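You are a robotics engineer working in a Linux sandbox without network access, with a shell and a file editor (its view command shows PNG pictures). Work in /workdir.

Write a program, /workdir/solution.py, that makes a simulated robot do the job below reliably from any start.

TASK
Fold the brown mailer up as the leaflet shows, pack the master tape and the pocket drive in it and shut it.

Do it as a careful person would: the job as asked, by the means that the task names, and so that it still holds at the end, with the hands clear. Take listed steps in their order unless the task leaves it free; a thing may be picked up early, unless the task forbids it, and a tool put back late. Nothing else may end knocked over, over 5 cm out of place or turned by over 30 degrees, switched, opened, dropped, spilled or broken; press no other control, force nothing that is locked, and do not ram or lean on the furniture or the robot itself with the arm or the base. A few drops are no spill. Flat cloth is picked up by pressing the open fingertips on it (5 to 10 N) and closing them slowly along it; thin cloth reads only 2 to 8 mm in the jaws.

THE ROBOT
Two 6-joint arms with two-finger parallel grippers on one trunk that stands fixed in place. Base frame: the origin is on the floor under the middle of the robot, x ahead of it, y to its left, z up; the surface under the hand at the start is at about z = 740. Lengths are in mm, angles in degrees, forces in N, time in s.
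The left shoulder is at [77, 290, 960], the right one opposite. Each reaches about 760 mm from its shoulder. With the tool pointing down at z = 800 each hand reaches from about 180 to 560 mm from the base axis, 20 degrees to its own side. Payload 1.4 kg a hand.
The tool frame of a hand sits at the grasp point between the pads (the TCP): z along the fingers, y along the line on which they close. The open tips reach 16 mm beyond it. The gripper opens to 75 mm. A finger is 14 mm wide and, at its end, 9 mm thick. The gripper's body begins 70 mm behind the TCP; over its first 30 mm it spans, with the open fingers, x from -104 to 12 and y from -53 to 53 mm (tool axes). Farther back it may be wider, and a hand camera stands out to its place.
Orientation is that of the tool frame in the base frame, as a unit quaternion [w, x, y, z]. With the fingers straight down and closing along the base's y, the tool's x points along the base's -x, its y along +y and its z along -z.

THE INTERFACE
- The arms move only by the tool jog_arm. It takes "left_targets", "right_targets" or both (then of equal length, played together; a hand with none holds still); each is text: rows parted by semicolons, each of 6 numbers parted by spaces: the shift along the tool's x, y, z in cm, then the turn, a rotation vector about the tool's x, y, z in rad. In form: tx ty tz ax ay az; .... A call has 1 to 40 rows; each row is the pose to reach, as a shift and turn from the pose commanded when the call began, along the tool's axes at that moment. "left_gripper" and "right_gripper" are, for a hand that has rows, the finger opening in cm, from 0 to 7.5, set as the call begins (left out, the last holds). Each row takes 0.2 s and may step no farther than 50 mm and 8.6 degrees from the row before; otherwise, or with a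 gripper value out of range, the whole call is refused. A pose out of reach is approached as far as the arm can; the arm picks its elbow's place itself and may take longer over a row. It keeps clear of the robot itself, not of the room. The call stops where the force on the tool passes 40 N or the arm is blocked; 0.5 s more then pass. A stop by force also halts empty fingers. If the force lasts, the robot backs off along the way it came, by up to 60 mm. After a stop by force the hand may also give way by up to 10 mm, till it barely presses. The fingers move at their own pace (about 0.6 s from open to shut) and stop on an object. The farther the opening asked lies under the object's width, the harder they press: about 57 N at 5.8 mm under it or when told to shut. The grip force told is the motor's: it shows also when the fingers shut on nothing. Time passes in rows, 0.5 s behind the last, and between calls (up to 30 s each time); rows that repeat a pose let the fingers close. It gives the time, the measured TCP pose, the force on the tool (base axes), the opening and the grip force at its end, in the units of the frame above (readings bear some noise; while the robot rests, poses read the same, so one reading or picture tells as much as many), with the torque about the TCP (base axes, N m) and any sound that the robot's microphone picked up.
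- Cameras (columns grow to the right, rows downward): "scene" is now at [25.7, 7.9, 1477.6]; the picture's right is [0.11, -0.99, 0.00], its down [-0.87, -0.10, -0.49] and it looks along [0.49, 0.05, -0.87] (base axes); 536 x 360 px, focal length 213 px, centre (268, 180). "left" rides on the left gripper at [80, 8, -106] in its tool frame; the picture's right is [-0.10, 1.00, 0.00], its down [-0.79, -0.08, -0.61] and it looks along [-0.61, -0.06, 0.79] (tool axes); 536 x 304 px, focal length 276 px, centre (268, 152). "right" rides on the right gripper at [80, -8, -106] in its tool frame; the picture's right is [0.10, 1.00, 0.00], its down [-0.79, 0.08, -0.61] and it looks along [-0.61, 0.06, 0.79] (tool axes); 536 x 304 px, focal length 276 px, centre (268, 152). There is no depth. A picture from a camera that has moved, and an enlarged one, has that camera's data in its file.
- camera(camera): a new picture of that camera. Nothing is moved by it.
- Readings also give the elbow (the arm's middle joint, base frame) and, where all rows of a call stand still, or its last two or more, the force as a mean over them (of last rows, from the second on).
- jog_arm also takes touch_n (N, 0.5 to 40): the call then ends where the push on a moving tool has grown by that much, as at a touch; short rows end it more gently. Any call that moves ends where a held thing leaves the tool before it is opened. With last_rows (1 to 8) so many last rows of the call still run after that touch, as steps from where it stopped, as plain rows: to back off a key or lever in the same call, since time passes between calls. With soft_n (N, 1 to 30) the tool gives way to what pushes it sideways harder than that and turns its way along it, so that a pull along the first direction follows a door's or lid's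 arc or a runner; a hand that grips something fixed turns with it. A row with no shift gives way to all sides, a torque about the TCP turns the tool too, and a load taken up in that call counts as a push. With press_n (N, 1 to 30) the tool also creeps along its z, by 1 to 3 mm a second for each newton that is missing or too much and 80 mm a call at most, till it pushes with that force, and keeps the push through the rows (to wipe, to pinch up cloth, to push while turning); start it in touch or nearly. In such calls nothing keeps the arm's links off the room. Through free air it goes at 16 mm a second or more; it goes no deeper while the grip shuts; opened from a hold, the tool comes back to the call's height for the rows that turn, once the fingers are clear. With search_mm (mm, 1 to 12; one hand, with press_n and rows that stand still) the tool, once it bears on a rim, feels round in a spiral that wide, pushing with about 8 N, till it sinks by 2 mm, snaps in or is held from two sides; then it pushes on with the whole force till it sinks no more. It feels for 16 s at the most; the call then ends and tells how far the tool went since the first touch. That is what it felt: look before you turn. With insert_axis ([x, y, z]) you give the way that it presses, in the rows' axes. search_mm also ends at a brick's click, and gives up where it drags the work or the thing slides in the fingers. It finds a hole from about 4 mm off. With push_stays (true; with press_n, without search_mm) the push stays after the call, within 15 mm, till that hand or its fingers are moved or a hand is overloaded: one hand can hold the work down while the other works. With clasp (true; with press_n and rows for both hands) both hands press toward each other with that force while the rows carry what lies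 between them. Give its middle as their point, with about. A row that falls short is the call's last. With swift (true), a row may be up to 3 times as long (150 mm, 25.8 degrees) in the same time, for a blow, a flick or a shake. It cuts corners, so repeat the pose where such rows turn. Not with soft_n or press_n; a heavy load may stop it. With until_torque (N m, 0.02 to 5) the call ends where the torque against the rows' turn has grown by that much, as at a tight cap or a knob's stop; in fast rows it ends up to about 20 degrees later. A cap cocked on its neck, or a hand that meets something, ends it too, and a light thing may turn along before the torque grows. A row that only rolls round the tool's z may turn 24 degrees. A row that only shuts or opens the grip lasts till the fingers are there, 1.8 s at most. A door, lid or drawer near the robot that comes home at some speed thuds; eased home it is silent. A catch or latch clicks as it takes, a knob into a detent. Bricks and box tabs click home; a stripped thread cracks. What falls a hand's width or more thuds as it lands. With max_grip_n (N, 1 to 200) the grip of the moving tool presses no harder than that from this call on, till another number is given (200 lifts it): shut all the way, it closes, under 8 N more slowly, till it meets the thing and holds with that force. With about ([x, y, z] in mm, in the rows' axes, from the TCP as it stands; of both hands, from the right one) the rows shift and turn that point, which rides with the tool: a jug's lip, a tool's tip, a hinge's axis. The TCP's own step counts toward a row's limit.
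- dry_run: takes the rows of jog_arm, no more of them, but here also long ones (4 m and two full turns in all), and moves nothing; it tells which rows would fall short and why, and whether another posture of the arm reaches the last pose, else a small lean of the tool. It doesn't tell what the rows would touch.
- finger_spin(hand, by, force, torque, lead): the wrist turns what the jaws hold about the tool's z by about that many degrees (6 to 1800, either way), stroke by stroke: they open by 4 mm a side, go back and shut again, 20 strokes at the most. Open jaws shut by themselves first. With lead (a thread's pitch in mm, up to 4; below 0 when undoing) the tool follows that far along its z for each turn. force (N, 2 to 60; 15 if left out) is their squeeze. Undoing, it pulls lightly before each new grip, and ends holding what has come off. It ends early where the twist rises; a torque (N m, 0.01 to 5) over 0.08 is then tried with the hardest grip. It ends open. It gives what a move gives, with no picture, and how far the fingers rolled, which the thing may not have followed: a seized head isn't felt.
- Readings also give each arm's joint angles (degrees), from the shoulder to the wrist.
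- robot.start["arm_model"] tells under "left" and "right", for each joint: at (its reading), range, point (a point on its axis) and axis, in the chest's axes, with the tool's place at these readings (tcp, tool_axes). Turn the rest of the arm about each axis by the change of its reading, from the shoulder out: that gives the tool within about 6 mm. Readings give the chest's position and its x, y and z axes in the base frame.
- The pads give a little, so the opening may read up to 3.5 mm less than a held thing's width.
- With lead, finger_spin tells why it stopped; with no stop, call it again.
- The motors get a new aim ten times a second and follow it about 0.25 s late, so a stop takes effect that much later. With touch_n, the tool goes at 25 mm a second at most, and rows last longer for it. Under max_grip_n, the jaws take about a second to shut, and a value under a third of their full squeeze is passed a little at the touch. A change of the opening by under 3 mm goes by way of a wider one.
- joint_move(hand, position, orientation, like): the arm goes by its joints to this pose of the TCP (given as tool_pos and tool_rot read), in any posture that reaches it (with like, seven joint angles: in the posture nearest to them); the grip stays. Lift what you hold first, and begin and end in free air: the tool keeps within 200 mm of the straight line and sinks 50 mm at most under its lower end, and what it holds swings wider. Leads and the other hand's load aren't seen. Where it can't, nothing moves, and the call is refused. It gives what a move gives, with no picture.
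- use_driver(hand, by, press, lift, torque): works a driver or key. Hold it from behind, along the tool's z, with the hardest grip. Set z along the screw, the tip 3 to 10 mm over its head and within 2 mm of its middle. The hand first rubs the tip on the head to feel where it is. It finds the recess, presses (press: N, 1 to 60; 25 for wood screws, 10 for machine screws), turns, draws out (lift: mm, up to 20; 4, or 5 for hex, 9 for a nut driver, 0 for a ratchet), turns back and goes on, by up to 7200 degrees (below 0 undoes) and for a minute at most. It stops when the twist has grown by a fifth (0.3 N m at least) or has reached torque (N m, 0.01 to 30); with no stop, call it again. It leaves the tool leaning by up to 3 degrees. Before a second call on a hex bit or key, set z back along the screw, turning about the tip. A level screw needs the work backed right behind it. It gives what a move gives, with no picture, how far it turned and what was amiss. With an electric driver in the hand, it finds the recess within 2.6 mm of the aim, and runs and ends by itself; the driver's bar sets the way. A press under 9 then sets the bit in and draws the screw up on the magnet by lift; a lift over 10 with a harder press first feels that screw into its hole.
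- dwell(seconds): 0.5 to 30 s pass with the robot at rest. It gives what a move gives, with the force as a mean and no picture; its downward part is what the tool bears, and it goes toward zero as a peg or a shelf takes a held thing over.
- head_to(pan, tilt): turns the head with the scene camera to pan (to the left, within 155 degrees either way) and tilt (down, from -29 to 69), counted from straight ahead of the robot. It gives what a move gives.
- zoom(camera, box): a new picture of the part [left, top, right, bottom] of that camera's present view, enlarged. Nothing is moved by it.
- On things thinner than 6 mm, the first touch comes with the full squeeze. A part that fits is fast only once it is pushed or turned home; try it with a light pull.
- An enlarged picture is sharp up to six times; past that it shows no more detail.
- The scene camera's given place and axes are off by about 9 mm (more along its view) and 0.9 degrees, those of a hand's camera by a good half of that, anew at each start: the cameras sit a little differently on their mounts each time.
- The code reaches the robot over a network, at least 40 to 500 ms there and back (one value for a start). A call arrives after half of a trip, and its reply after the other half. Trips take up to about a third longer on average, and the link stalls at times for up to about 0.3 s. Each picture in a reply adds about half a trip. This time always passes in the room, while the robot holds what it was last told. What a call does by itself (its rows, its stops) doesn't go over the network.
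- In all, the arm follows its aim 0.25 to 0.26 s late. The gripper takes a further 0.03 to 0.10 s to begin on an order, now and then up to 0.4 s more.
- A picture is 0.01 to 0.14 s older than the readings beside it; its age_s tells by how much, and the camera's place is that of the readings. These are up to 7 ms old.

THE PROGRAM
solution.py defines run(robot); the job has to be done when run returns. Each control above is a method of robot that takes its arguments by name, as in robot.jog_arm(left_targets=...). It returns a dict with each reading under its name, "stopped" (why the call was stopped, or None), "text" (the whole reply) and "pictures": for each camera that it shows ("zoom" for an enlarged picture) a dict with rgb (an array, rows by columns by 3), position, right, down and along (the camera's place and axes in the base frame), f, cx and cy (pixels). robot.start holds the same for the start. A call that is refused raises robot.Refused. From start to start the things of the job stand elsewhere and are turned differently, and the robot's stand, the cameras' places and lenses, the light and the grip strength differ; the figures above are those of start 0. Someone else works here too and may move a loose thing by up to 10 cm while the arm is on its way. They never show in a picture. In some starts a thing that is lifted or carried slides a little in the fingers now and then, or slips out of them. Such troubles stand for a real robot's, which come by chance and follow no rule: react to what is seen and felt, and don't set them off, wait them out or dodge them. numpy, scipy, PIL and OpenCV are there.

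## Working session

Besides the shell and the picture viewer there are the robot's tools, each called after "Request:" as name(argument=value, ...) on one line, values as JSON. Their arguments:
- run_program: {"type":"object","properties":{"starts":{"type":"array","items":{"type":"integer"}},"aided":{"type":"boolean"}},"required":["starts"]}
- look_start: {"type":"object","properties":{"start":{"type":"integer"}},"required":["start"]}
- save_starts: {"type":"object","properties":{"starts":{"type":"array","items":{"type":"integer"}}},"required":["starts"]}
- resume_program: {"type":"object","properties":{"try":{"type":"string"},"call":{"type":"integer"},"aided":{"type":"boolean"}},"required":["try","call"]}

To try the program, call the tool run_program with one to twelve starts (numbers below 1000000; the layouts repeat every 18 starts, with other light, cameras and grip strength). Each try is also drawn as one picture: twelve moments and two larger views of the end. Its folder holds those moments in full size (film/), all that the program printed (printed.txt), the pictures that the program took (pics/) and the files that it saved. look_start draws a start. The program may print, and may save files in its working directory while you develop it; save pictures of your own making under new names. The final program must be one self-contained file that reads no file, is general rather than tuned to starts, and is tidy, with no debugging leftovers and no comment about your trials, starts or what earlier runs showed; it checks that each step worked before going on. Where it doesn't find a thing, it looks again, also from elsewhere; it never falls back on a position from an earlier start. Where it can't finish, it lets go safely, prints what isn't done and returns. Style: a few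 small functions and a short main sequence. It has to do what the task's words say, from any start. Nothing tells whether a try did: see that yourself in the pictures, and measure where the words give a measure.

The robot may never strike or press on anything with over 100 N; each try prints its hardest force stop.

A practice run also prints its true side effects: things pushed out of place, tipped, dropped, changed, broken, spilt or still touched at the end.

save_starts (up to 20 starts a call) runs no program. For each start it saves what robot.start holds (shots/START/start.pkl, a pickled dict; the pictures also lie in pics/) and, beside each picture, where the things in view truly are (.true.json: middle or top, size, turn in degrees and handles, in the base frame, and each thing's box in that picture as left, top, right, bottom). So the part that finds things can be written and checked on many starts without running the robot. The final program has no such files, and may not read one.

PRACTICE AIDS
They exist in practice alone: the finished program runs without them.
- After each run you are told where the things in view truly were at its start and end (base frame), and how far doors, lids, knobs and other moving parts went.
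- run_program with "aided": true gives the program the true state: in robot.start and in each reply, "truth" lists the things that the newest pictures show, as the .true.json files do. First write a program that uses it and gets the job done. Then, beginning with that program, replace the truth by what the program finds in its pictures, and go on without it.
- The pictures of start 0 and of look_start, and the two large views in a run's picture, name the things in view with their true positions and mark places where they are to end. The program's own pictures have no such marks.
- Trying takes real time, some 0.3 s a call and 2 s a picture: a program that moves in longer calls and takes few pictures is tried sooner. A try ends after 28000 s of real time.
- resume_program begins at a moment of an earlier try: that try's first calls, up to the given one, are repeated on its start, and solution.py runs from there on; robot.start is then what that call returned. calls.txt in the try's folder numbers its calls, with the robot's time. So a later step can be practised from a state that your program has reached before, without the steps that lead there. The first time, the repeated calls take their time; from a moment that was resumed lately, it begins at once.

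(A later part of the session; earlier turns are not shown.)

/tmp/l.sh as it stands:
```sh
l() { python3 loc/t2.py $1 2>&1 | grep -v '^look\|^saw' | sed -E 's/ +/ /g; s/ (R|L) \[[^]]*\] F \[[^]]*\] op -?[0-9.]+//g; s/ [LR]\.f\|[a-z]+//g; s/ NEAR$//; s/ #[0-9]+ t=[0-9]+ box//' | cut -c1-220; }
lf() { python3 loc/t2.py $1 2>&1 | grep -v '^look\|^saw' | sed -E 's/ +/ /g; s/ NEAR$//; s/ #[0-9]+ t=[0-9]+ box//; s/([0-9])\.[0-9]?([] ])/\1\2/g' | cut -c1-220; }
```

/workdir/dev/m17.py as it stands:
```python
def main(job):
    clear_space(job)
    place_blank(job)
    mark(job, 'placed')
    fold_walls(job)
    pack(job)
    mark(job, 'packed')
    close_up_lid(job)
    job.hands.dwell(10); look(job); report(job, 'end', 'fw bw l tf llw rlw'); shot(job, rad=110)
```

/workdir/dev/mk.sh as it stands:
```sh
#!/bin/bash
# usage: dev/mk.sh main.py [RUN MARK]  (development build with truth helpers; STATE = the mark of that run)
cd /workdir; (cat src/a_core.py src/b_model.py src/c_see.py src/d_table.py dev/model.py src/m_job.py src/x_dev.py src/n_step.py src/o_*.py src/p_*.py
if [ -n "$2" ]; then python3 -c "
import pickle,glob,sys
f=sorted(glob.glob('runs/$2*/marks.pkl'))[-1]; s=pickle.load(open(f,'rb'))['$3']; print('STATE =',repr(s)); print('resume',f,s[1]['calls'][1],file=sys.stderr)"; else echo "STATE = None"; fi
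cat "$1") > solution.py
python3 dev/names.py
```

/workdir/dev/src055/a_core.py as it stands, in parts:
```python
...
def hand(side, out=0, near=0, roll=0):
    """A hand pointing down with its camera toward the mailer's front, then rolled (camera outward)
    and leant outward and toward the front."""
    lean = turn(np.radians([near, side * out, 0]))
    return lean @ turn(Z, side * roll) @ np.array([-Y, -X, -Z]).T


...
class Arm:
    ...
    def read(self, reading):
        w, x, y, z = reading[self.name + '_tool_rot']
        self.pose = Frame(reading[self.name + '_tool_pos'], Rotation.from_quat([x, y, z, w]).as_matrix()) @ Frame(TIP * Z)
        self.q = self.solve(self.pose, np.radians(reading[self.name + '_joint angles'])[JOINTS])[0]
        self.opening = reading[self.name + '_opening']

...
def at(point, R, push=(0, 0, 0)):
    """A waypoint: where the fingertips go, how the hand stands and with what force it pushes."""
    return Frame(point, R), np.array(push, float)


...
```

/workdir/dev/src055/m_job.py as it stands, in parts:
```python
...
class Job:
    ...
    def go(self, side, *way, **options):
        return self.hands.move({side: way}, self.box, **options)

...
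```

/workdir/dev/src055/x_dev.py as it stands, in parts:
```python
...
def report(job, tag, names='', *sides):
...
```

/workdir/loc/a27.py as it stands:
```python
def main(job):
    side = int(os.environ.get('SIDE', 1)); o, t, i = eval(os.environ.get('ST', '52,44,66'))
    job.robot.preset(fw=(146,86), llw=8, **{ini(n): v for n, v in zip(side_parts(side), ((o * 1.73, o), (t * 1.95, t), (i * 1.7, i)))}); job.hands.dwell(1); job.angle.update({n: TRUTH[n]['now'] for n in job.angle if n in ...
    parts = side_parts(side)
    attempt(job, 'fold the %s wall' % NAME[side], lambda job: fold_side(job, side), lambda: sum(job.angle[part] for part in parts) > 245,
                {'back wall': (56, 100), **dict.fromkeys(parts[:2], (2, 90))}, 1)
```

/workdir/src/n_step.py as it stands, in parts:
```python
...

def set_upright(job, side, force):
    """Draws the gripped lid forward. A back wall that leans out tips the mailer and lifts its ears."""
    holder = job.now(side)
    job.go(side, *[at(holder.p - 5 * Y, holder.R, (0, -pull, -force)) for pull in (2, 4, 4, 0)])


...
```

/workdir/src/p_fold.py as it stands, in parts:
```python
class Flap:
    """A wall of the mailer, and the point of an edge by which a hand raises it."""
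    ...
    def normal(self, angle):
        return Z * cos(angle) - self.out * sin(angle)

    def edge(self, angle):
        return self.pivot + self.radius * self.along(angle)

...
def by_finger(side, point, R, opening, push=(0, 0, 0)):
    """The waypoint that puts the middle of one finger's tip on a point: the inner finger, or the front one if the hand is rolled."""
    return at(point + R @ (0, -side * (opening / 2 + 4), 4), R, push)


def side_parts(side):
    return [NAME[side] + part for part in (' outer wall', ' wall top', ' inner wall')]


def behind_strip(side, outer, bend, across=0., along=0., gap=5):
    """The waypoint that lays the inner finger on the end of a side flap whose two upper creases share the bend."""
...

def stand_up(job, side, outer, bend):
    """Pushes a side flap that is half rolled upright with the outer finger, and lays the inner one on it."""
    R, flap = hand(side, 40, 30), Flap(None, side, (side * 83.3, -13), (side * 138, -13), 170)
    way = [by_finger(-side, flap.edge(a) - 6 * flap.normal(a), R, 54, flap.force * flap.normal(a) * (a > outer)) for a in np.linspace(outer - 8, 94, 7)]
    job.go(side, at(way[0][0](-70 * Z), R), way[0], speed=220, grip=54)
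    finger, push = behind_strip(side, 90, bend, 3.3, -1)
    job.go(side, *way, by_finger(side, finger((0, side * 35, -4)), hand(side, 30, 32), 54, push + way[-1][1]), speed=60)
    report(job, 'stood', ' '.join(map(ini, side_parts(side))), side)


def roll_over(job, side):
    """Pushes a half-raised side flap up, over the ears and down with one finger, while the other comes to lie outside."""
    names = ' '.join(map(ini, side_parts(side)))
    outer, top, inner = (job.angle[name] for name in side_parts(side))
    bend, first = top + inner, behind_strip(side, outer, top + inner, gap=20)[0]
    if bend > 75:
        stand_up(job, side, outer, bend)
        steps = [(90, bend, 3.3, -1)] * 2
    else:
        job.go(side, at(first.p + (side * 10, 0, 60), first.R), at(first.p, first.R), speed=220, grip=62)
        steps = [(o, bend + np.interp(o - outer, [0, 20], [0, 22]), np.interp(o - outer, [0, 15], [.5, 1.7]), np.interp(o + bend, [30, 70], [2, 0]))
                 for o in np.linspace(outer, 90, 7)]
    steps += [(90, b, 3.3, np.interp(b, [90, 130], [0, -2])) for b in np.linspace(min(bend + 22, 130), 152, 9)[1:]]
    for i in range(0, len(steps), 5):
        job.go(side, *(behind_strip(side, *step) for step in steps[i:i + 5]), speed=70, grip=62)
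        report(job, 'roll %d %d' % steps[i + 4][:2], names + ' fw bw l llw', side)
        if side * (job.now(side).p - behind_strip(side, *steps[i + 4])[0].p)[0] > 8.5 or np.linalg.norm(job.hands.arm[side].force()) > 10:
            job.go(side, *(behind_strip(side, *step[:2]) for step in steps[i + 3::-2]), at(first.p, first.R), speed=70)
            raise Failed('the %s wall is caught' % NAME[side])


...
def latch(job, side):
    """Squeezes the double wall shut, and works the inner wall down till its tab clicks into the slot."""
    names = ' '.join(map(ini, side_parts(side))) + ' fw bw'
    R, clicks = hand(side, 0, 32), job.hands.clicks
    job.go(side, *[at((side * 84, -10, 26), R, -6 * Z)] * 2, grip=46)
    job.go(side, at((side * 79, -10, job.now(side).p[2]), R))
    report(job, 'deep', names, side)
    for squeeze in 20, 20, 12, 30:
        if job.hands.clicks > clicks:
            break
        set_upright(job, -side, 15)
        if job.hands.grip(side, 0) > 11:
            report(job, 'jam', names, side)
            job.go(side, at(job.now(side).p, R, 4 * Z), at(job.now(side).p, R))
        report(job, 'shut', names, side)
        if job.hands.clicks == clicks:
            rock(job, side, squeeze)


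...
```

```bash
cd /workdir; python3 - <<'EOF'
p='src/p_fold.py'; s=open(p).read()
old=s[s.index("def stand_up("):s.index("def roll_over(")]
new='''def stand_up(job, side, outer, bend):
    """Pushes a side flap that is half rolled upright with the outer finger, and rolls it on with the inner one."""
    R, flap = hand(side, 42, 30), Flap(None, side, (side * 83.3, -13), (side * 140, -13), 170)
    way = [by_finger(-side, flap.edge(a) - 6 * flap.normal(a), R, 40, flap.force * flap.normal(a) * (a > outer)) for a in np.linspace(outer - 5, 96, 7)]
    job.go(side, at(way[0][0](-70 * Z), R), way[0], speed=220, grip=40)
    for finger, push in (behind_strip(side, 90, b, 3.3, -2) for b in (bend, 125)):
        way.append(by_finger(side, finger((0, side * 35, -4)), hand(side, 20, 32), 40, push))
    job.go(side, *way, speed=60)
    report(job, 'stood', ' '.join(map(ini, side_parts(side))), side)


'''
s=s.replace(old,new).replace("steps = [(90, bend, 3.3, -1)] * 2","steps, bend = [(90, 128, 3.3, -2)] * 2, 128"); open(p,'w').write(s)
EOF
. /tmp/l.sh; M=ears lf loc/a27.py | sed 's/ NEAR.*//' &  SIDE=-1 ST=42,40,60 M=ears lf loc/a27.py | sed 's/ NEAR.*//' > /tmp/o2; wait; echo; cat /tmp/o2
```

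```text
held [378 20 742] -90/0 fw=85 bw=84 l=4 L [-58 56 89] F [ -0 -0 -14] op 2 LIMIT {'left': (2, [2, 44, 50, 88, 34, -70])}
stood [377 22 742] -90/0 row=87 rwt=61 riw=80 R [ 70 -14 33] F [-0 1 -5] op 40 GUARD 19 Rcam/body
roll 90 138 [377 22 742] -89/0 row=87 rwt=57 riw=88 fw=85 bw=84 l=4 llw=-0 R [ 80 -15 31] F [ 2 -0 -1] op 62
roll 90 152 [377 22 742] -89/0 row=88 rwt=67 riw=96 fw=85 bw=84 l=4 llw=-0 R [ 91 -16 24] F [ 2 -0 -0] op 62
deep [378 22 742] -89/0 row=88 rwt=65 riw=89 fw=85 bw=84 R [ 74 -14 20] F [ 0 1 -1] op 46
shut [378 22 742] -89/0 row=90 rwt=68 riw=112 fw=85 bw=85 R [ 79 -11 20] F [-0 1 -2 ] op 8
rock 20 0 [377 22 742] -89/0 row=90 rwt=74 riw=106 R [ 78 -13 19] F [ 0 0 -11] op 9 g 20 lean 0 GUARD 17 Rcam/body
rock 20 4 [377 22 742] -89/0 row=90 rwt=76 riw=104 R [ 78 -13 19] F [ 1 -0 -10] op 10 g 20 lean -3 GUARD 17 Rcam/body
 TEXT#27 sound: click
rock 20 9 [377 23 742] -89/0 row=90 rwt=90 riw=90 R [ 80 -15 17] F [ 3 -0 -9] op 13 g 20 lean -7 GUARD 18 Rcam/body
DONE

held [378 24 742] -90/0 fw=85 bw=84 l=4 R [57 56 94 ] F [ 0 -0 -14] op 2
flatten [381 24 742] -92/0 llw=-5 l=8 bw=80 L [-103 61 123] F [ 0 2 -1] op -0
flat [379 23 742] -90/0 llw=-1 l=5 bw=83 L [-147 8 139] F [-0 -0 1] op -0
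stood [382 14 742] -92/0 low=86 lwt=61 liw=80 L [-66 -18 33] F [ 0 2 -6] op 40 GUARD 20 Lcam/body
roll 90 138 [382 15 742] -92/0 low=87 lwt=57 liw=88 fw=85 bw=85 l=2 llw=-0 L [-78 -16 31] F [-2 0 -1] op 62
roll 90 152 [382 15 742] -92/0 low=88 lwt=66 liw=94 fw=85 bw=84 l=3 llw=-0 L [-87 -17 25] F [-3 0 -1] op 62
deep [380 16 742] -92/0 low=88 lwt=65 liw=90 fw=83 bw=83 L [-73 -15 20 ] F [-1 2 -2] op 46
shut [379 16 742] -93/0 low=90 lwt=67 liw=113 fw=83 bw=83 L [-76 -12 20] F [-0 1 -2] op 8
rock 20 0 [377 16 742] -92/0 low=90 lwt=68 liw=111 L [-76 -15 20 ] F [ -0 0 -11] op 9 g 20 lean 0 GUARD 13 Lcam/body HITS right body|right lid wing 12, right body|tuck flap 4
rock 20 4 [377 16 742] -92/0 low=90 lwt=70 liw=110 L [-76 -15 19] F [ -1 -0 -10] op 10 g 20 lean 3 GUARD 13 Lcam/body HITS right body|tuck flap 1, right body|right lid wing 9
rock 20 9 [377 16 742] -92/0 low=90 lwt=74 liw=106 L [-77 -16 18] F [ -3 -0 -10 ] op 13 g 20 lean 7 GUARD 14 Lcam/body HITS right body|tuck flap 1, right body|right lid wing 9
 TEXT#34 sound: click
rock 20 13 [376 16 742] -92/0 low=90 lwt=89 liw=91 L [-79 -17 17] F [-3 -0 -9] op 17 g 20 lean 11 GUARD 14 Lcam/body HITS right body|right lid wing 13
DONE
```

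```bash
cd /workdir; python3 - <<'EOF'
p='src/n_step.py'; s=open(p).read()
s=s.replace("def set_upright(job, side, force):","def set_upright(job, side, force, pulls=(2, 4, 4, 0)):").replace("for pull in (2, 4, 4, 0)]","for pull in pulls]"); open(p,'w').write(s)
p='src/p_fold.py'; s=open(p).read()
s=s.replace("set_upright(job, -side, 15)","set_upright(job, -side, 15, (2, 3))").replace("report(job, 'shut', names, side)","report(job, 'shut', names + ' l', side, -side)"); open(p,'w').write(s)
EOF
. /tmp/l.sh; M=ears lf loc/a10.py | sed -E 's/ NEAR.*//' | grep -v '^touch\|^lift'  &  SIDE=-1 ST=42,40,60 M=ears lf loc/a27.py | sed 's/ NEAR.*//' > /tmp/o2; wait; echo; tail -7 /tmp/o2
```

```text
held [378 20 742] -90/0 fw=85 bw=85 l=3 L [-58 55 89] F [ -0 -0 -14] op 2 LIMIT {'left': (2, [2, 44, 50, 88, 34, -70])}
roll 63 23 [378 24 742] -90/0 row=50 rwt=26 riw=19 fw=85 bw=84 l=5 llw=0 R [157 -15 94] F [-2 1 -2] op 61
roll 90 71 [378 24 742] -89/0 row=90 rwt=49 riw=20 fw=85 bw=84 l=4 llw=-0 R [ 75 -12 75] F [-0 1 -5] op 62
roll 90 152 [379 24 742] -89/0 row=89 rwt=92 riw=62 fw=85 bw=84 l=4 llw=-0 R [ 86 -12 31] F [ 2 1 -4] op 62
deep [379 24 742] -89/0 row=88 rwt=87 riw=60 fw=85 bw=84 R [ 70 -11 27] F [ 1 1 -1] op 46
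 TEXT#20 sound: click
shut [379 24 742] -89/0 row=90 rwt=90 riw=90 fw=85 bw=89 l=-2 R [ 77 -10 27] F [-0 1 -2] op 9 L [-64 52 85] F [ 0 -2 -15] op 2
held [376 25 742] -89/0 fw=85 bw=85 l=3 R [57 57 96] F [ 0 -0 -14] op 2 GUARD 16 Rcam/body
flatten [378 26 743] -90/1 llw=-5 l=5 bw=84 L [-104 61 123] F [ 0 2 -1] op -0
flat [376 24 742] -89/0 llw=-0 l=4 bw=84 L [-147 8 139] F [-0 -0 1] op -0
roll 63 23 [371 20 742] -89/0 low=45 lwt=31 liw=22 fw=84 bw=84 l=4 llw=-0 L [-158 -14 94] F [ 2 1 -2] op 61
roll 90 71 [372 20 742] -90/0 low=90 lwt=46 liw=21 fw=84 bw=84 l=4 llw=-0 L [-72 -10 78 ] F [ 1 2 -6] op 62
roll 90 152 [373 20 742] -90/0 low=90 lwt=91 liw=62 fw=84 bw=84 l=3 llw=-0 L [-86 -12 31] F [-2 1 -5] op 62
deep [374 21 742] -90/0 low=88 lwt=83 liw=60 fw=84 bw=84 L [-68 -7 29] F [-1 0 -1] op 46
 TEXT#47 sound: click
shut [374 21 742] -90/0 low=90 lwt=90 liw=90 fw=85 bw=87 l=-0 L [-78 -7 29 ] F [ 0 0 -3 ] op 9 R [62 54 86] F [ 0 -3 -14] op 2
DONE

rock 20 0 [379 16 742] -92/0 low=90 lwt=69 liw=111 L [-76 -16 19] F [ -0 0 -11] op 9 g 20 lean 0 GUARD 12 Lcam/body
rock 20 4 [379 16 742] -92/0 low=90 lwt=70 liw=110 L [-76 -16 18] F [ -1 -0 -10] op 10 g 20 lean 3 GUARD 12 Lcam/body
rock 20 9 [378 16 742] -92/0 low=90 lwt=74 liw=106 L [-77 -16 18 ] F [ -3 -0 -10] op 13 g 20 lean 7 GUARD 13 Lcam/body
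rock 20 13 [378 16 742] -92/0 low=90 lwt=77 liw=103 L [-79 -17 17] F [ -3 -0 -10] op 17 g 20 lean 11 GUARD 14 Lcam/body
 TEXT#35 sound: click
rock 20 17 [377 15 742] -91/0 low=90 lwt=89 liw=91 L [-79 -20 16] F [ -5 1 -10] op 19 g 20 lean 14 GUARD 14 Lcam/body
DONE
```

```bash
cd /workdir; dev/mk.sh dev/m17.py; rm -rf dev/src056; cp -r src dev/src056; python3 -c "import ast;ast.parse(open('solution.py').read())"
```

```text
undefined: none
```

Request:
run_program(starts=[144,145,146,147,149,150,151,152,153,157,158,159], aided=true)

```text
start 144: the program ran to its end; ended at 1011 s after 404 calls; force stops 1, the hardest at 40 N; side effects: none; picture: runs/056_start144/film.png
truly, at the start (base frame, mm): brown mailer middle [476.0, 83.0, 742.0], turned -16.0 degrees; master tape middle [398.0, -150.0, 748.0], turned 117.0 degrees; brown mailer inside top [477.0, 87.0, 743.0], turned -16.0 degrees; pocket drive middle [524.0, -165.0, 748.0], turned 25.0 degrees; brown mailer left inner wall middle [302.0, 131.0, 742.0], turned to -0.0 degrees (shut 90.0, open 0.0); brown mailer left wall top middle [333.0, 123.0, 742.0], turned to -0.0 degrees (shut 90.0, open 0.0); brown mailer left outer wall middle [366.0, 114.0, 742.0], turned to -0.0 degrees (shut 90.0, open 0.0); brown mailer left back ear middle [399.0, 188.0, 742.0], turned to -0.0 degrees (shut 90.0, open 0.0); brown mailer left front ear middle [355.0, 33.0, 742.0], turned to -0.0 degrees (shut 90.0, open 0.0); brown mailer left lid wing middle [429.0, 265.0, 742.0], turned to -0.0 degrees (shut 90.0, open 0.0); brown mailer back wall middle [498.0, 162.0, 742.0], turned to -0.0 degrees (shut 90.0, open 0.0); brown mailer front wall middle [454.0, 4.0, 742.0], turned to -0.0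 degrees (shut 90.0, open 0.0); brown mailer lid middle [519.0, 239.0, 742.0], turned to 0.0 degrees (shut 90.0, open 0.0); brown mailer tuck flap middle [540.0, 313.0, 741.0], turned to 0.0 degrees (shut 90.0, open 0.0); brown mailer right front ear middle [553.0, -22.0, 742.0], turned to -0.0 degrees (shut 90.0, open 0.0); brown mailer right back ear middle [596.0, 133.0, 742.0], turned to -0.0 degrees (shut 90.0, open 0.0)
truly, at the end (base frame, mm): brown mailer middle [396.0, 16.0, 741.0], turned -93.0 degrees; brown mailer inside top [400.0, 16.0, 743.0], turned -93.0 degrees; brown mailer left wall top middle [400.0, 96.0, 803.0], turned to 78.6 degrees (shut 90.0, open 0.0); brown mailer left front ear middle [371.0, 97.0, 770.0], turned to 89.7 degrees (shut 90.0, open 0.0); brown mailer left outer wall middle [400.0, 99.0, 772.0], turned to 89.7 degrees (shut 90.0, open 0.0); brown mailer left inner wall middle [400.0, 92.0, 774.0], turned to 100.5 degrees (shut 90.0, open 0.0); brown mailer left lid wing middle [402.0, 83.0, 778.0], turned to 102.3 degrees (shut 90.0, open 0.0); brown mailer right wall top middle [393.0, -64.0, 803.0], turned to 80.4 degrees (shut 90.0, open 0.0); brown mailer left back ear middle [429.0, 95.0, 771.0], turned to 89.5 degrees (shut 90.0, open 0.0); brown mailer right front ear middle [364.0, -63.0, 770.0], turned to 89.5 degrees (shut 90.0, open 0.0); brown mailer right outer wall middle [393.0, -68.0, 772.0], turned to 89.6 degrees (shut 90.0, open 0.0); green synth lead middle [378.0, 462.0, 743.0]; brown mailer right inner wall middle [393.0, -61.0, 774.0], turned to 98.9 degrees (shut 90.0, open 0.0); brown mailer right lid wing middle [396.0, -55.0, 778.0], turned to 93.7 degrees (shut 90.0, open 0.0); brown mailer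 lid middle [398.0, 16.0, 800.0], turned to 92.6 degrees (shut 90.0, open 0.0); green plug middle [473.0, 441.0, 746.0], turned -90.0 degrees
truly, parts that move: brown mailer left inner wall turns from 90 (shut) to 0 (open) degrees: -0 at the start, -0 to 111.5 on the way, 100.5 at the end; brown mailer left wall top turns from 90 (shut) to 0 (open) degrees: -0 at the start, -0 to 97.1 on the way, 78.6 at the end; brown mailer left outer wall turns from 90 (shut) to 0 (open) degrees: -0 at the start, -0 to 90.4 on the way, 89.7 at the end; brown mailer left back ear turns from 90 (shut) to 0 (open) degrees: -0 at the start, -0 to 143.8 on the way, 89.5 at the end; brown mailer left front ear turns from 90 (shut) to 0 (open) degrees: -0 at the start, -18 to 168.9 on the way, 89.7 at the end; brown mailer left lid wing turns from 90 (shut) to 0 (open) degrees: -0 at the start, -28 to 172 on the way, 102.3 at the end; brown mailer back wall turns from 90 (shut) to 0 (open) degrees: -0 at the start, -0 to 91.4 on the way, 90.1 at the end; brown mailer front wall turns from 90 (shut) to 0 (open) degrees: -0 at the start, -0.1 to 144.9 on the way, 90.4 at the end

start 145: the program ran to its end; ended at 860 s after 389 calls; force stops 0; side effects: none; picture: runs/056_start145/film.png
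truly, at the start (base frame, mm): brown mailer middle [296.0, 113.0, 742.0], turned 178.0 degrees; master tape middle [210.0, -247.0, 748.0], turned 146.0 degrees; brown mailer inside top [296.0, 109.0, 743.0], turned 178.0 degrees; pocket drive middle [340.0, -332.0, 748.0], turned -95.0 degrees; brown mailer back wall middle [293.0, 31.0, 742.0], turned to -0.1 degrees (shut 90.0, open 0.0); brown mailer right back ear middle [191.0, 36.0, 742.0], turned to -0.0 degrees (shut 90.0, open 0.0); brown mailer right outer wall middle [182.0, 117.0, 742.0], turned to -0.0 degrees (shut 90.0, open 0.0); brown mailer front wall middle [299.0, 195.0, 742.0], turned to -0.0 degrees (shut 90.0, open 0.0); brown mailer lid middle [290.0, -49.0, 742.0], turned to -0.0 degrees (shut 90.0, open 0.0); brown mailer right front ear middle [197.0, 197.0, 742.0], turned to -0.0 degrees (shut 90.0, open 0.0); brown mailer right lid wing middle [196.0, -46.0, 742.0], turned to 0.0 degrees (shut 90.0, open 0.0); brown mailer left back ear middle [396.0, 29.0, 742.0], turned to -0.0 degrees (shut 90.0, open 0.0); brown mailer tuck flap middle [287.0, -126.0, 742.0], turned to 0.0 degrees (shut 90.0, open 0.0); brown mailer left outer wall middle [410.0, 109.0, 742.0], turned to -0.0 degrees (shut 90.0, open 0.0); brown mailer left front ear middle [402.0, 190.0, 742.0], turned to -0.0 degrees (shut 90.0, open 0.0); brown mailer left lid wing middle [384.0, -53.0, 742.0], turned to -0.0 degrees (shut 90.0, open 0.0)
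truly, at the end (base frame, mm): brown mailer middle [387.0, 19.0, 741.0], turned -90.0 degrees; brown mailer left wall top middle [387.0, 99.0, 803.0], turned to 80.9 degrees (shut 90.0, open 0.0); brown mailer left front ear middle [358.0, 99.0, 771.0], turned to 89.7 degrees (shut 90.0, open 0.0); brown mailer left outer wall middle [387.0, 103.0, 772.0], turned to 89.6 degrees (shut 90.0, open 0.0); brown mailer left inner wall middle [387.0, 95.0, 774.0], turned to 98.3 degrees (shut 90.0, open 0.0); green plug middle [323.0, 441.0, 746.0], turned -90.0 degrees; brown mailer left lid wing middle [388.0, 87.0, 778.0], turned to 99.7 degrees (shut 90.0, open 0.0); brown mailer right wall top middle [387.0, -61.0, 803.0], turned to 80.7 degrees (shut 90.0, open 0.0); brown mailer left back ear middle [415.0, 99.0, 770.0], turned to 89.5 degrees (shut 90.0, open 0.0); brown mailer right front ear middle [358.0, -61.0, 771.0], turned to 89.7 degrees (shut 90.0, open 0.0); brown mailer right outer wall middle [387.0, -64.0, 772.0], turned to 89.6 degrees (shut 90.0, open 0.0); brown mailer right inner wall middle [387.0, -57.0, 774.0], turned to 98.6 degrees (shut 90.0, open 0.0); brown mailer right lid wing middle [389.0, -49.0, 778.0], turned to 99.6 degrees (shut 90.0, open 0.0); green synth lead middle [228.0, 462.0, 743.0]; green plug middle [323.0, 483.0, 746.0], turned -90.0 degrees; brown mailer right back ear middle [416.0, -61.0, 770.0], turned to 89.5 degrees (shut 90.0, open 0.0)
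truly, parts that move: brown mailer back wall turns from 90 (shut) to 0 (open) degrees: -0.1 at the start, -0.1 to 92 on the way, 91 at the end; brown mailer right back ear turns from 90 (shut) to 0 (open) degrees: -0 at the start, -1.3 to 146.6 on the way, 89.5 at the end; brown mailer right outer wall turns from 90 (shut) to 0 (open) degrees: -0 at the start, -0.1 to 90.4 on the way, 89.6 at the end; brown mailer front wall turns from 90 (shut) to 0 (open) degrees: -0 at the start, -0 to 144.7 on the way, 89.4 at the end; brown mailer lid turns from 90 (shut) to 0 (open) degrees: -0 at the start, -4.2 to 91.7 on the way, 91.7 at the end; brown mailer right front ear turns from 90 (shut) to 0 (open) degrees: -0 at the start, -18.1 to 169.7 on the way, 89.7 at the end; brown mailer right lid wing turns from 90 (shut) to 0 (open) degrees: 0 at the start, -0.6 to 169.3 on the way, 99.6 at the end; brown mailer left back ear turns from 90 (shut) to 0 (open) degrees: -0 at the start, -1.2 to 150.2 on the way, 89.5 at the end

start 146: the program ran to its end; ended at 896 s after 395 calls; force stops 0; side effects: none; picture: runs/056_start146/film.png
truly, at the start (base frame, mm): brown mailer middle [425.0, 170.0, 742.0], turned -146.0 degrees; master tape middle [354.0, -300.0, 748.0], turned 8.0 degrees; brown mailer inside top [427.0, 167.0, 743.0], turned -146.0 degrees; pocket drive middle [643.0, -224.0, 748.0], turned -132.0 degrees; brown mailer right outer wall middle [330.0, 107.0, 742.0], turned to -0.0 degrees (shut 90.0, open 0.0); brown mailer right front ear middle [295.0, 180.0, 742.0], turned to -0.0 degrees (shut 90.0, open 0.0); brown mailer right wall top middle [302.0, 88.0, 742.0], turned to -0.0 degrees (shut 90.0, open 0.0); brown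 mailer right inner wall middle [274.0, 70.0, 742.0], turned to -0.0 degrees (shut 90.0, open 0.0); brown mailer right back ear middle [384.0, 47.0, 742.0], turned to -0.0 degrees (shut 90.0, open 0.0); brown mailer front wall middle [379.0, 238.0, 742.0], turned to -0.0 degrees (shut 90.0, open 0.0); brown mailer back wall middle [470.0, 102.0, 742.0], turned to -0.1 degrees (shut 90.0, open 0.0); brown mailer right lid wing middle [437.0, -17.0, 742.0], turned to -0.0 degrees (shut 90.0, open 0.0); brown mailer left front ear middle [465.0, 294.0, 742.0], turned to -0.0 degrees (shut 90.0, open 0.0); brown mailer left outer wall middle [519.0, 234.0, 742.0], turned to -0.0 degrees (shut 90.0, open 0.0); brown mailer lid middle [515.0, 35.0, 742.0], turned to -0.0 degrees (shut 90.0, open 0.0); brown mailer left back ear middle [555.0, 160.0, 742.0], turned to -0.0 degrees (shut 90.0, open 0.0)
truly, at the end (base frame, mm): brown mailer middle [394.0, 20.0, 741.0], turned -90.0 degrees; brown mailer inside top [398.0, 20.0, 743.0], turned -90.0 degrees; brown mailer left wall top middle [395.0, 101.0, 803.0], turned to 80.5 degrees (shut 90.0, open 0.0); brown mailer left front ear middle [366.0, 101.0, 771.0], turned to 89.7 degrees (shut 90.0, open 0.0); brown mailer left outer wall middle [395.0, 104.0, 772.0], turned to 89.6 degrees (shut 90.0, open 0.0); brown mailer left inner wall middle [395.0, 97.0, 774.0], turned to 98.7 degrees (shut 90.0, open 0.0); brown mailer left lid wing middle [397.0, 88.0, 778.0], turned to 101.4 degrees (shut 90.0, open 0.0); brown mailer left back ear middle [424.0, 100.0, 770.0], turned to 89.5 degrees (shut 90.0, open 0.0); brown mailer right wall top middle [394.0, -60.0, 803.0], turned to 81.0 degrees (shut 90.0, open 0.0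); green synth lead middle [378.0, 462.0, 743.0]; brown mailer right front ear middle [365.0, -59.0, 771.0], turned to 89.8 degrees (shut 90.0, open 0.0); brown mailer right outer wall middle [394.0, -63.0, 772.0], turned to 89.6 degrees (shut 90.0, open 0.0); brown mailer right inner wall middle [394.0, -56.0, 774.0], turned to 98.3 degrees (shut 90.0, open 0.0); brown mailer right lid wing middle [396.0, -48.0, 778.0], turned to 99.2 degrees (shut 90.0, open 0.0); brown mailer lid middle [395.0, 20.0, 800.0], turned to 92.2 degrees (shut 90.0, open 0.0); brown mailer right back ear middle [422.0, -60.0, 770.0], turned to 89.5 degrees (shut 90.0, open 0.0)
truly, parts that move: brown mailer right outer wall turns from 90 (shut) to 0 (open) degrees: -0 at the start, -0.1 to 90.4 on the way, 89.6 at the end; brown mailer right front ear turns from 90 (shut) to 0 (open) degrees: -0 at the start, -21.6 to 169.9 on the way, 89.8 at the end; brown mailer right wall top turns from 90 (shut) to 0 (open) degrees: -0 at the start, -0.4 to 98.4 on the way, 81 at the end; brown mailer right inner wall turns from 90 (shut) to 0 (open) degrees: -0 at the start, -0.1 to 111.7 on the way, 98.3 at the end; brown mailer right back ear turns from 90 (shut) to 0 (open) degrees: -0 at the start, -2 to 141.3 on the way, 89.5 at the end; brown mailer front wall turns from 90 (shut) to 0 (open) degrees: -0 at the start, -0 to 146.1 on the way, 90 at the end; brown mailer back wall turns from 90 (shut) to 0 (open) degrees: -0.1 at the start, -0.1 to 91.4 on the way, 90.5 at the end; brown mailer right lid wing turns from 90 (shut) to 0 (open) degrees: -0 at the start, -1.6 to 169.5 on the way, 99.2 at the end

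start 147: the program ran to its end; ended at 1162 s after 522 calls; force stops 1, the hardest at 40 N; side effects: none; picture: runs/056_start147/film.png
truly, at the start (base frame, mm): brown mailer middle [311.0, 96.0, 742.0], turned 54.0 degrees; master tape middle [423.0, -137.0, 748.0], turned -99.0 degrees; brown mailer inside top [308.0, 98.0, 743.0], turned 54.0 degrees; pocket drive middle [607.0, 62.0, 748.0], turned -12.0 degrees; brown mailer left front ear middle [315.0, -35.0, 742.0], turned to -0.0 degrees (shut 90.0, open 0.0); brown mailer left wall top middle [223.0, -24.0, 742.0], turned to -0.0 degrees (shut 90.0, open 0.0); brown mailer left inner wall middle [204.0, -50.0, 742.0], turned to -0.0 degrees (shut 90.0, open 0.0); brown mailer left outer wall middle [243.0, 4.0, 742.0], turned to -0.0 degrees (shut 90.0, open 0.0); brown mailer front wall middle [377.0, 47.0, 742.0], turned to -0.0 degrees (shut 90.0, open 0.0); brown mailer back wall middle [245.0, 144.0, 742.0], turned to -0.1 degrees (shut 90.0, open 0.0); brown mailer right back ear middle [306.0, 226.0, 742.0], turned to -0.0 degrees (shut 90.0, open 0.0); brown mailer right outer wall middle [378.0, 187.0, 742.0], turned to -0.0 degrees (shut 90.0, open 0.0); brown mailer right wall top middle [398.0, 215.0, 742.0], turned to -0.0 degrees (shut 90.0, open 0.0); brown mailer left back ear middle [185.0, 60.0, 742.0], turned to -0.0 degrees (shut 90.0, open 0.0); brown mailer lid middle [180.0, 192.0, 742.0], turned to -0.0 degrees (shut 90.0, open 0.0); brown mailer right front ear middle [436.0, 131.0, 742.0], turned to 0.0 degrees (shut 90.0, open 0.0)
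truly, at the end (base frame, mm): brown mailer middle [398.0, 12.0, 741.0], turned -91.0 degrees; brown mailer inside top [402.0, 12.0, 743.0], turned -91.0 degrees; brown mailer left wall top middle [400.0, 92.0, 803.0], turned to 80.1 degrees (shut 90.0, open 0.0); brown mailer left outer wall middle [400.0, 96.0, 772.0], turned to 89.6 degrees (shut 90.0, open 0.0); brown mailer left inner wall middle [400.0, 89.0, 774.0], turned to 99.2 degrees (shut 90.0, open 0.0); brown mailer left lid wing middle [401.0, 80.0, 778.0], turned to 100.6 degrees (shut 90.0, open 0.0); mailer leaflet middle [460.0, 471.0, 873.0], turned -42.0 degrees; brown mailer right wall top middle [396.0, -68.0, 803.0], turned to 80.5 degrees (shut 90.0, open 0.0); brown mailer left back ear middle [428.0, 92.0, 770.0], turned to 89.5 degrees (shut 90.0, open 0.0); brown mailer right outer wall middle [396.0, -71.0, 772.0], turned to 89.6 degrees (shut 90.0, open 0.0); brown mailer right inner wall middle [396.0, -64.0, 774.0], turned to 98.7 degrees (shut 90.0, open 0.0); brown mailer right lid wing middle [398.0, -56.0, 778.0], turned to 100.0 degrees (shut 90.0, open 0.0); brown mailer right back ear middle [424.0, -69.0, 770.0], turned to 89.5 degrees (shut 90.0, open 0.0); brown mailer lid middle [398.0, 12.0, 800.0], turned to 91.9 degrees (shut 90.0, open 0.0); brown mailer front wall middle [346.0, 13.0, 772.0], turned to 89.7 degrees (shut 90.0, open 0.0); brown mailer tuck flap middle [349.0, 13.0, 771.0], turned to 87.7 degrees (shut 90.0, open 0.0)
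truly, parts that move: brown mailer left front ear turns from 90 (shut) to 0 (open) degrees: -0 at the start, -20.1 to 168.2 on the way, 89.7 at the end; brown mailer left wall top turns from 90 (shut) to 0 (open) degrees: -0 at the start, -0 to 97.2 on the way, 80.1 at the end; brown mailer left inner wall turns from 90 (shut) to 0 (open) degrees: -0 at the start, -0 to 113.5 on the way, 99.2 at the end; brown mailer left outer wall turns from 90 (shut) to 0 (open) degrees: -0 at the start, -0.1 to 90.5 on the way, 89.6 at the end; brown mailer front wall turns from 90 (shut) to 0 (open) degrees: -0 at the start, -0.1 to 145.5 on the way, 89.7 at the end; brown mailer back wall turns from 90 (shut) to 0 (open) degrees: -0.1 at the start, -0.1 to 91.4 on the way, 90.8 at the end; brown mailer right back ear turns from 90 (shut) to 0 (open) degrees: -0 at the start, -1.4 to 143.7 on the way, 89.5 at the end; brown mailer right outer wall turns from 90 (shut) to 0 (open) degrees: -0 at the start, -0.1 to 90.4 on the way, 89.6 at the end

start 149: the program ran to its end; ended at 963 s after 426 calls; force stops 0; side effects: none; picture: runs/056_start149/film.png
truly, at the start (base frame, mm): brown mailer middle [426.0, 34.0, 741.0], turned -124.0 degrees; master tape middle [277.0, -155.0, 750.0], turned 156.0 degrees; brown mailer inside top [429.0, 31.0, 743.0], turned -124.0 degrees; pocket drive middle [412.0, -221.0, 748.0], turned 120.0 degrees; brown mailer right inner wall middle [324.0, -115.0, 741.0], turned to -0.0 degrees (shut 90.0, open 0.0); brown mailer right wall top middle [343.0, -88.0, 742.0], turned to -0.0 degrees (shut 90.0, open 0.0); brown mailer right back ear middle [435.0, -96.0, 741.0], turned to 0.0 degrees (shut 90.0,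 open 0.0); brown mailer right outer wall middle [362.0, -60.0, 742.0], turned to 0.0 degrees (shut 90.0, open 0.0); brown mailer front wall middle [359.0, 80.0, 741.0], turned to -0.0 degrees (shut 90.0, open 0.0); brown mailer right front ear middle [302.0, -5.0, 741.0], turned to -0.0 degrees (shut 90.0, open 0.0); brown mailer right lid wing middle [507.0, -136.0, 741.0], turned to 0.0 degrees (shut 90.0, open 0.0); brown mailer left front ear middle [418.0, 164.0, 741.0], turned to -0.0 degrees (shut 90.0, open 0.0); brown mailer back wall middle [494.0, -13.0, 741.0], turned to -0.0 degrees (shut 90.0, open 0.0); brown mailer left outer wall middle [491.0, 128.0, 741.0], turned to -0.0 degrees (shut 90.0, open 0.0); brown mailer lid middle [560.0, -58.0, 741.0], turned to -0.0 degrees (shut 90.0, open 0.0); brown mailer left wall top middle [510.0, 156.0, 741.0], turned to 0.0 degrees (shut 90.0, open 0.0)
truly, at the end (base frame, mm): brown mailer middle [395.0, 17.0, 741.0], turned -91.0 degrees; brown mailer inside top [399.0, 17.0, 743.0], turned -91.0 degrees; brown mailer left wall top middle [396.0, 97.0, 803.0], turned to 80.5 degrees (shut 90.0, open 0.0); brown mailer left front ear middle [367.0, 97.0, 771.0], turned to 89.7 degrees (shut 90.0, open 0.0); brown mailer left outer wall middle [396.0, 101.0, 772.0], turned to 89.6 degrees (shut 90.0, open 0.0); brown mailer left inner wall middle [396.0, 94.0, 774.0], turned to 98.8 degrees (shut 90.0, open 0.0); brown mailer left lid wing middle [397.0, 85.0, 778.0], turned to 101.6 degrees (shut 90.0, open 0.0); brown mailer right wall top middle [394.0, -63.0, 803.0], turned to 80.3 degrees (shut 90.0, open 0.0); brown mailer left back ear middle [424.0, 97.0, 770.0], turned to 89.5 degrees (shut 90.0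, open 0.0); brown mailer right front ear middle [365.0, -63.0, 771.0], turned to 89.7 degrees (shut 90.0, open 0.0); brown mailer right outer wall middle [394.0, -66.0, 772.0], turned to 89.6 degrees (shut 90.0, open 0.0); brown mailer right inner wall middle [394.0, -59.0, 774.0], turned to 98.9 degrees (shut 90.0, open 0.0); brown mailer right lid wing middle [396.0, -50.0, 778.0], turned to 102.0 degrees (shut 90.0, open 0.0); brown mailer right back ear middle [422.0, -63.0, 770.0], turned to 89.5 degrees (shut 90.0, open 0.0); brown mailer lid middle [396.0, 17.0, 800.0], turned to 91.8 degrees (shut 90.0, open 0.0); brown mailer front wall middle [343.0, 18.0, 772.0], turned to 89.6 degrees (shut 90.0, open 0.0)
truly, parts that move: brown mailer right inner wall turns from 90 (shut) to 0 (open) degrees: -0 at the start, -0.1 to 112.4 on the way, 98.9 at the end; brown mailer right wall top turns from 90 (shut) to 0 (open) degrees: -0 at the start, -0.2 to 97.8 on the way, 80.3 at the end; brown mailer right back ear turns from 90 (shut) to 0 (open) degrees: 0 at the start, -1.2 to 147 on the way, 89.5 at the end; brown mailer right outer wall turns from 90 (shut) to 0 (open) degrees: 0 at the start, -0.1 to 90.4 on the way, 89.6 at the end; brown mailer front wall turns from 90 (shut) to 0 (open) degrees: -0 at the start, -0 to 145.5 on the way, 89.6 at the end; brown mailer right front ear turns from 90 (shut) to 0 (open) degrees: -0 at the start, -19.9 to 169.4 on the way, 89.7 at the end; brown mailer right lid wing turns from 90 (shut) to 0 (open) degrees: 0 at the start, -0.8 to 172 on the way, 102 at the end; brown mailer left front ear turns from 90 (shut) to 0 (open) degrees: -0 at the start, -19.9 to 168.8 on the way, 89.7 at the end

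start 150: the program ran to its end; ended at 887 s after 397 calls; force stops 0; side effects: none; picture: runs/056_start150/film.png
truly, at the start (base frame, mm): brown mailer middle [357.0, 153.0, 741.0], turned -126.0 degrees; master tape middle [305.0, -124.0, 748.0], turned -37.0 degrees; brown mailer inside top [360.0, 150.0, 743.0], turned -126.0 degrees; pocket drive middle [491.0, -264.0, 748.0], turned -94.0 degrees; brown mailer right outer wall middle [289.0, 61.0, 741.0], turned to -0.0 degrees (shut 90.0, open 0.0); brown mailer right front ear middle [231.0, 118.0, 741.0], turned to -0.0 degrees (shut 90.0, open 0.0); brown mailer front wall middle [291.0, 201.0, 741.0], turned to 0.0 degrees (shut 90.0, open 0.0); brown mailer right wall top middle [269.0, 34.0, 741.0], turned to -0.0 degrees (shut 90.0, open 0.0); brown mailer right back ear middle [361.0, 22.0, 741.0], turned to 0.0 degrees (shut 90.0, open 0.0); brown mailer back wall middle [423.0, 104.0, 741.0], turned to -0.0 degrees (shut 90.0, open 0.0); brown mailer right inner wall middle [250.0, 7.0, 741.0], turned to -0.0 degrees (shut 90.0, open 0.0); brown mailer right lid wing middle [432.0, -20.0, 741.0], turned to 0.0 degrees (shut 90.0, open 0.0); brown mailer left front ear middle [353.0, 283.0, 741.0], turned to -0.0 degrees (shut 90.0, open 0.0); brown mailer left outer wall middle [425.0, 245.0, 741.0], turned to -0.0 degrees (shut 90.0, open 0.0); brown mailer left back ear middle [483.0, 187.0, 741.0], turned to 0.0 degrees (shut 90.0, open 0.0); brown mailer lid middle [488.0, 56.0, 741.0], turned to -0.0 degrees (shut 90.0, open 0.0)
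truly, at the end (base frame, mm): brown mailer middle [387.0, 15.0, 741.0], turned -90.0 degrees; brown mailer inside top [391.0, 15.0, 743.0], turned -90.0 degrees; brown mailer left wall top middle [388.0, 95.0, 803.0], turned to 80.3 degrees (shut 90.0, open 0.0); brown mailer left front ear middle [358.0, 95.0, 771.0], turned to 89.7 degrees (shut 90.0, open 0.0); brown mailer left outer wall middle [388.0, 99.0, 772.0], turned to 89.6 degrees (shut 90.0, open 0.0); brown mailer left inner wall middle [388.0, 91.0, 774.0], turned to 99.0 degrees (shut 90.0, open 0.0); brown mailer right wall top middle [387.0, -65.0, 803.0], turned to 81.1 degrees (shut 90.0, open 0.0); brown mailer left lid wing middle [389.0, 83.0, 778.0], turned to 100.7 degrees (shut 90.0, open 0.0); brown mailer left back ear middle [416.0, 95.0, 770.0], turned to 89.5 degrees (shut 90.0, open 0.0); brown mailer right outer wall middle [387.0, -68.0, 772.0], turned to 89.6 degrees (shut 90.0, open 0.0); brown mailer right inner wall middle [387.0, -61.0, 774.0], turned to 98.2 degrees (shut 90.0, open 0.0); brown mailer right lid wing middle [389.0, -53.0, 778.0], turned to 99.0 degrees (shut 90.0, open 0.0); brown mailer right back ear middle [416.0, -65.0, 770.0], turned to 89.5 degrees (shut 90.0, open 0.0); green plug middle [373.0, 491.0, 746.0], turned -90.0 degrees; brown mailer lid middle [388.0, 15.0, 800.0], turned to 91.6 degrees (shut 90.0, open 0.0); brown mailer front wall middle [336.0, 15.0, 772.0], turned to 89.4 degrees (shut 90.0, open 0.0)
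truly, parts that move: brown mailer right outer wall turns from 90 (shut) to 0 (open) degrees: -0 at the start, -0.1 to 90.4 on the way, 89.6 at the end; brown mailer right front ear turns from 90 (shut) to 0 (open) degrees: -0 at the start, -18.9 to 169.9 on the way, 89.7 at the end; brown mailer front wall turns from 90 (shut) to 0 (open) degrees: 0 at the start, 0 to 145.1 on the way, 89.4 at the end; brown mailer right wall top turns from 90 (shut) to 0 (open) degrees: -0 at the start, -0.2 to 97.4 on the way, 81.1 at the end; brown mailer right back ear turns from 90 (shut) to 0 (open) degrees: 0 at the start, -0.8 to 145.2 on the way, 89.5 at the end; brown mailer back wall turns from 90 (shut) to 0 (open) degrees: -0 at the start, -0 to 91.4 on the way, 91.1 at the end; brown mailer right inner wall turns from 90 (shut) to 0 (open) degrees: -0 at the start, -0.1 to 110.6 on the way, 98.2 at the end; brown mailer right lid wing turns from 90 (shut) to 0 (open) degrees: 0 at the start, -0.6 to 169.2 on the way, 99 at the end

start 151: the program ran to its end; ended at 868 s after 403 calls; force stops 0; side effects: none; picture: runs/056_start151/film.png
truly, at the start (base frame, mm): brown mailer middle [436.0, 99.0, 742.0], turned 4.0 degrees; master tape middle [427.0, -185.0, 748.0], turned 63.0 degrees; brown mailer inside top [436.0, 103.0, 743.0], turned 4.0 degrees; pocket drive middle [292.0, -99.0, 748.0], turned -133.0 degrees; green synth lead middle [328.0, 462.0, 743.0]; brown mailer left front ear middle [340.0, 11.0, 742.0], turned to -0.0 degrees (shut 90.0, open 0.0); red synth lead middle [328.0, 551.0, 743.0]; brown mailer front wall middle [442.0, 18.0, 742.0], turned to -0.0 degrees (shut 90.0, open 0.0); green plug middle [423.0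, 483.0, 746.0], turned -90.0 degrees; green plug middle [423.0, 441.0, 746.0], turned -90.0 degrees; red plug middle [423.0, 530.0, 746.0], turned -90.0 degrees; brown mailer left wall top middle [289.0, 88.0, 742.0], turned to -0.0 degrees (shut 90.0, open 0.0); brown mailer left outer wall middle [322.0, 90.0, 742.0], turned to -0.0 degrees (shut 90.0, open 0.0); brown mailer left inner wall middle [256.0, 85.0, 742.0], turned to -0.0 degrees (shut 90.0, open 0.0); red plug middle [423.0, 572.0, 746.0], turned -90.0 degrees; brown mailer tuck flap middle [418.0, 337.0, 741.0], turned to 0.0 degrees (shut 90.0, open 0.0)
truly, at the end (base frame, mm): brown mailer middle [402.0, 30.0, 741.0], turned -90.0 degrees; brown mailer inside top [406.0, 30.0, 743.0], turned -90.0 degrees; brown mailer left wall top middle [403.0, 110.0, 803.0], turned to 80.3 degrees (shut 90.0, open 0.0); brown mailer left front ear middle [374.0, 110.0, 771.0], turned to 89.6 degrees (shut 90.0, open 0.0); brown mailer left outer wall middle [403.0, 113.0, 772.0], turned to 89.6 degrees (shut 90.0, open 0.0); brown mailer left inner wall middle [403.0, 106.0, 774.0], turned to 99.0 degrees (shut 90.0, open 0.0); brown mailer left lid wing middle [404.0, 97.0, 778.0], turned to 101.1 degrees (shut 90.0, open 0.0); brown mailer left back ear middle [431.0, 110.0, 770.0], turned to 89.5 degrees (shut 90.0, open 0.0); green synth lead middle [328.0, 462.0, 743.0]; brown mailer right wall top middle [402.0, -51.0, 803.0], turned to 80.4 degrees (shut 90.0, open 0.0); green plug middle [423.0, 441.0, 746.0], turned -90.0 degrees; brown mailer right front ear middle [373.0, -50.0, 771.0], turned to 89.6 degrees (shut 90.0, open 0.0); brown mailer right outer wall middle [402.0, -54.0, 772.0],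 turned to 89.6 degrees (shut 90.0, open 0.0); brown mailer right inner wall middle [402.0, -47.0, 774.0], turned to 98.8 degrees (shut 90.0, open 0.0); brown mailer lid middle [403.0, 30.0, 800.0], turned to 91.7 degrees (shut 90.0, open 0.0); brown mailer front wall middle [351.0, 30.0, 772.0], turned to 89.5 degrees (shut 90.0, open 0.0)
truly, parts that move: brown mailer left front ear turns from 90 (shut) to 0 (open) degrees: -0 at the start, -17.5 to 168.6 on the way, 89.6 at the end; brown mailer front wall turns from 90 (shut) to 0 (open) degrees: -0 at the start, -0 to 144.5 on the way, 89.5 at the end; brown mailer left wall top turns from 90 (shut) to 0 (open) degrees: -0 at the start, -0 to 96.4 on the way, 80.3 at the end; brown mailer left outer wall turns from 90 (shut) to 0 (open) degrees: -0 at the start, -0 to 90.4 on the way, 89.6 at the end; brown mailer left inner wall turns from 90 (shut) to 0 (open) degrees: -0 at the start, -0 to 110.9 on the way, 99 at the end; brown mailer tuck flap turns from 90 (shut) to 0 (open) degrees: 0 at the start, -4.2 to 127.4 on the way, 87.9 at the end; brown mailer left lid wing turns from 90 (shut) to 0 (open) degrees: -0 at the start, -24.7 to 172 on the way, 101.1 at the end; brown mailer lid turns from 90 (shut) to 0 (open) degrees: 0 at the start, -4.3 to 91.7 on the way, 91.7 at the end

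start 152: the program ran to its end; ended at 843 s after 397 calls; force stops 0; side effects: none; picture: runs/056_start152/film.png
truly, at the start (base frame, mm): brown mailer middle [328.0, -68.0, 741.0], turned -126.0 degrees; master tape middle [487.0, -168.0, 751.0], turned -102.0 degrees; brown mailer inside top [331.0, -70.0, 743.0], turned -126.0 degrees; pocket drive middle [380.0, -296.0, 750.0], turned 22.0 degrees; brown mailer front wall middle [261.0, -20.0, 741.0], turned to 0.0 degrees (shut 90.0, open 0.0); brown mailer left front ear middle [322.0, 63.0, 741.0], turned to -0.0 degrees (shut 90.0, open 0.0); brown mailer right front ear middle [203.0, -104.0, 741.0], turned to -0.0 degrees (shut 90.0, open 0.0); brown mailer left outer wall middle [394.0, 25.0, 741.0], turned to 0.0 degrees (shut 90.0, open 0.0); brown mailer right outer wall middle [262.0, -160.0, 741.0], turned to -0.0 degrees (shut 90.0, open 0.0); brown mailer left wall top middle [414.0, 53.0, 741.0], turned to 0.0 degrees (shut 90.0, open 0.0); brown mailer back wall middle [395.0, -115.0, 741.0], turned to -0.0 degrees (shut 90.0, open 0.0); brown mailer right wall top middle [242.0, -188.0, 741.0], turned to -0.0 degrees (shut 90.0, open 0.0); brown mailer right lid wing middle [405.0, -239.0, 741.0], turned to -0.0 degrees (shut 90.0, open 0.0); brown mailer right back ear middle [334.0, -198.0, 741.0], turned to -0.0 degrees (shut 90.0, open 0.0); brown mailer left back ear middle [453.0, -31.0, 741.0], turned to 0.0 degrees (shut 90.0, open 0.0); brown mailer left inner wall middle [433.0, 79.0, 741.0], turned to 0.0 degrees (shut 90.0, open 0.0)
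truly, at the end (base frame, mm): brown mailer middle [399.0, 26.0, 741.0], turned -88.0 degrees; master tape middle [402.0, 31.0, 751.0], turned -87.0 degrees; brown mailer inside top [403.0, 26.0, 743.0], turned -88.0 degrees; green plug middle [373.0, 391.0, 746.0], turned -90.0 degrees; brown mailer left wall top middle [396.0, 106.0, 803.0], turned to 80.6 degrees (shut 90.0, open 0.0); green synth lead middle [278.0, 412.0, 743.0]; brown mailer left front ear middle [367.0, 105.0, 771.0], turned to 89.8 degrees (shut 90.0, open 0.0); brown mailer left outer wall middle [396.0, 110.0, 772.0], turned to 89.6 degrees (shut 90.0, open 0.0); green plug middle [373.0, 433.0, 746.0], turned -90.0 degrees; brown mailer left inner wall middle [396.0, 103.0, 774.0], turned to 98.7 degrees (shut 90.0, open 0.0); brown mailer left lid wing middle [398.0, 94.0, 778.0], turned to 100.9 degrees (shut 90.0, open 0.0); brown mailer right wall top middle [402.0, -54.0, 803.0], turned to 76.0 degrees (shut 90.0, open 0.0); brown mailer left back ear middle [425.0, 107.0, 770.0], turned to 89.5 degrees (shut 90.0, open 0.0); brown mailer right front ear middle [373.0, -55.0, 771.0], turned to 89.5 degrees (shut 90.0, open 0.0); brown mailer right outer wall middle [402.0, -57.0, 772.0], turned to 89.7 degrees (shut 90.0, open 0.0); brown mailer right inner wall middle [401.0, -50.0, 774.0], turned to 103.2 degrees (shut 90.0, open 0.0)
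truly, parts that move: brown mailer front wall turns from 90 (shut) to 0 (open) degrees: 0 at the start, 0 to 145.1 on the way, 89.7 at the end; brown mailer left front ear turns from 90 (shut) to 0 (open) degrees: -0 at the start, -19 to 169.4 on the way, 89.8 at the end; brown mailer right front ear turns from 90 (shut) to 0 (open) degrees: -0 at the start, -19 to 170 on the way, 89.5 at the end; brown mailer left outer wall turns from 90 (shut) to 0 (open) degrees: 0 at the start, -0.1 to 90.4 on the way, 89.6 at the end; brown mailer right outer wall turns from 90 (shut) to 0 (open) degrees: -0 at the start, -0.1 to 90.8 on the way, 89.7 at the end; brown mailer left wall top turns from 90 (shut) to 0 (open) degrees: 0 at the start, 0 to 98 on the way, 80.6 at the end; brown mailer back wall turns from 90 (shut) to 0 (open) degrees: -0 at the start, -0 to 91.3 on the way, 90.7 at the end; brown mailer right wall top turns from 90 (shut) to 0 (open) degrees: -0 at the start, -0.5 to 87.3 on the way, 76 at the end

start 153: the program ran to its end; ended at 864 s after 381 calls; force stops 0; side effects: none; picture: runs/056_start153/film.png
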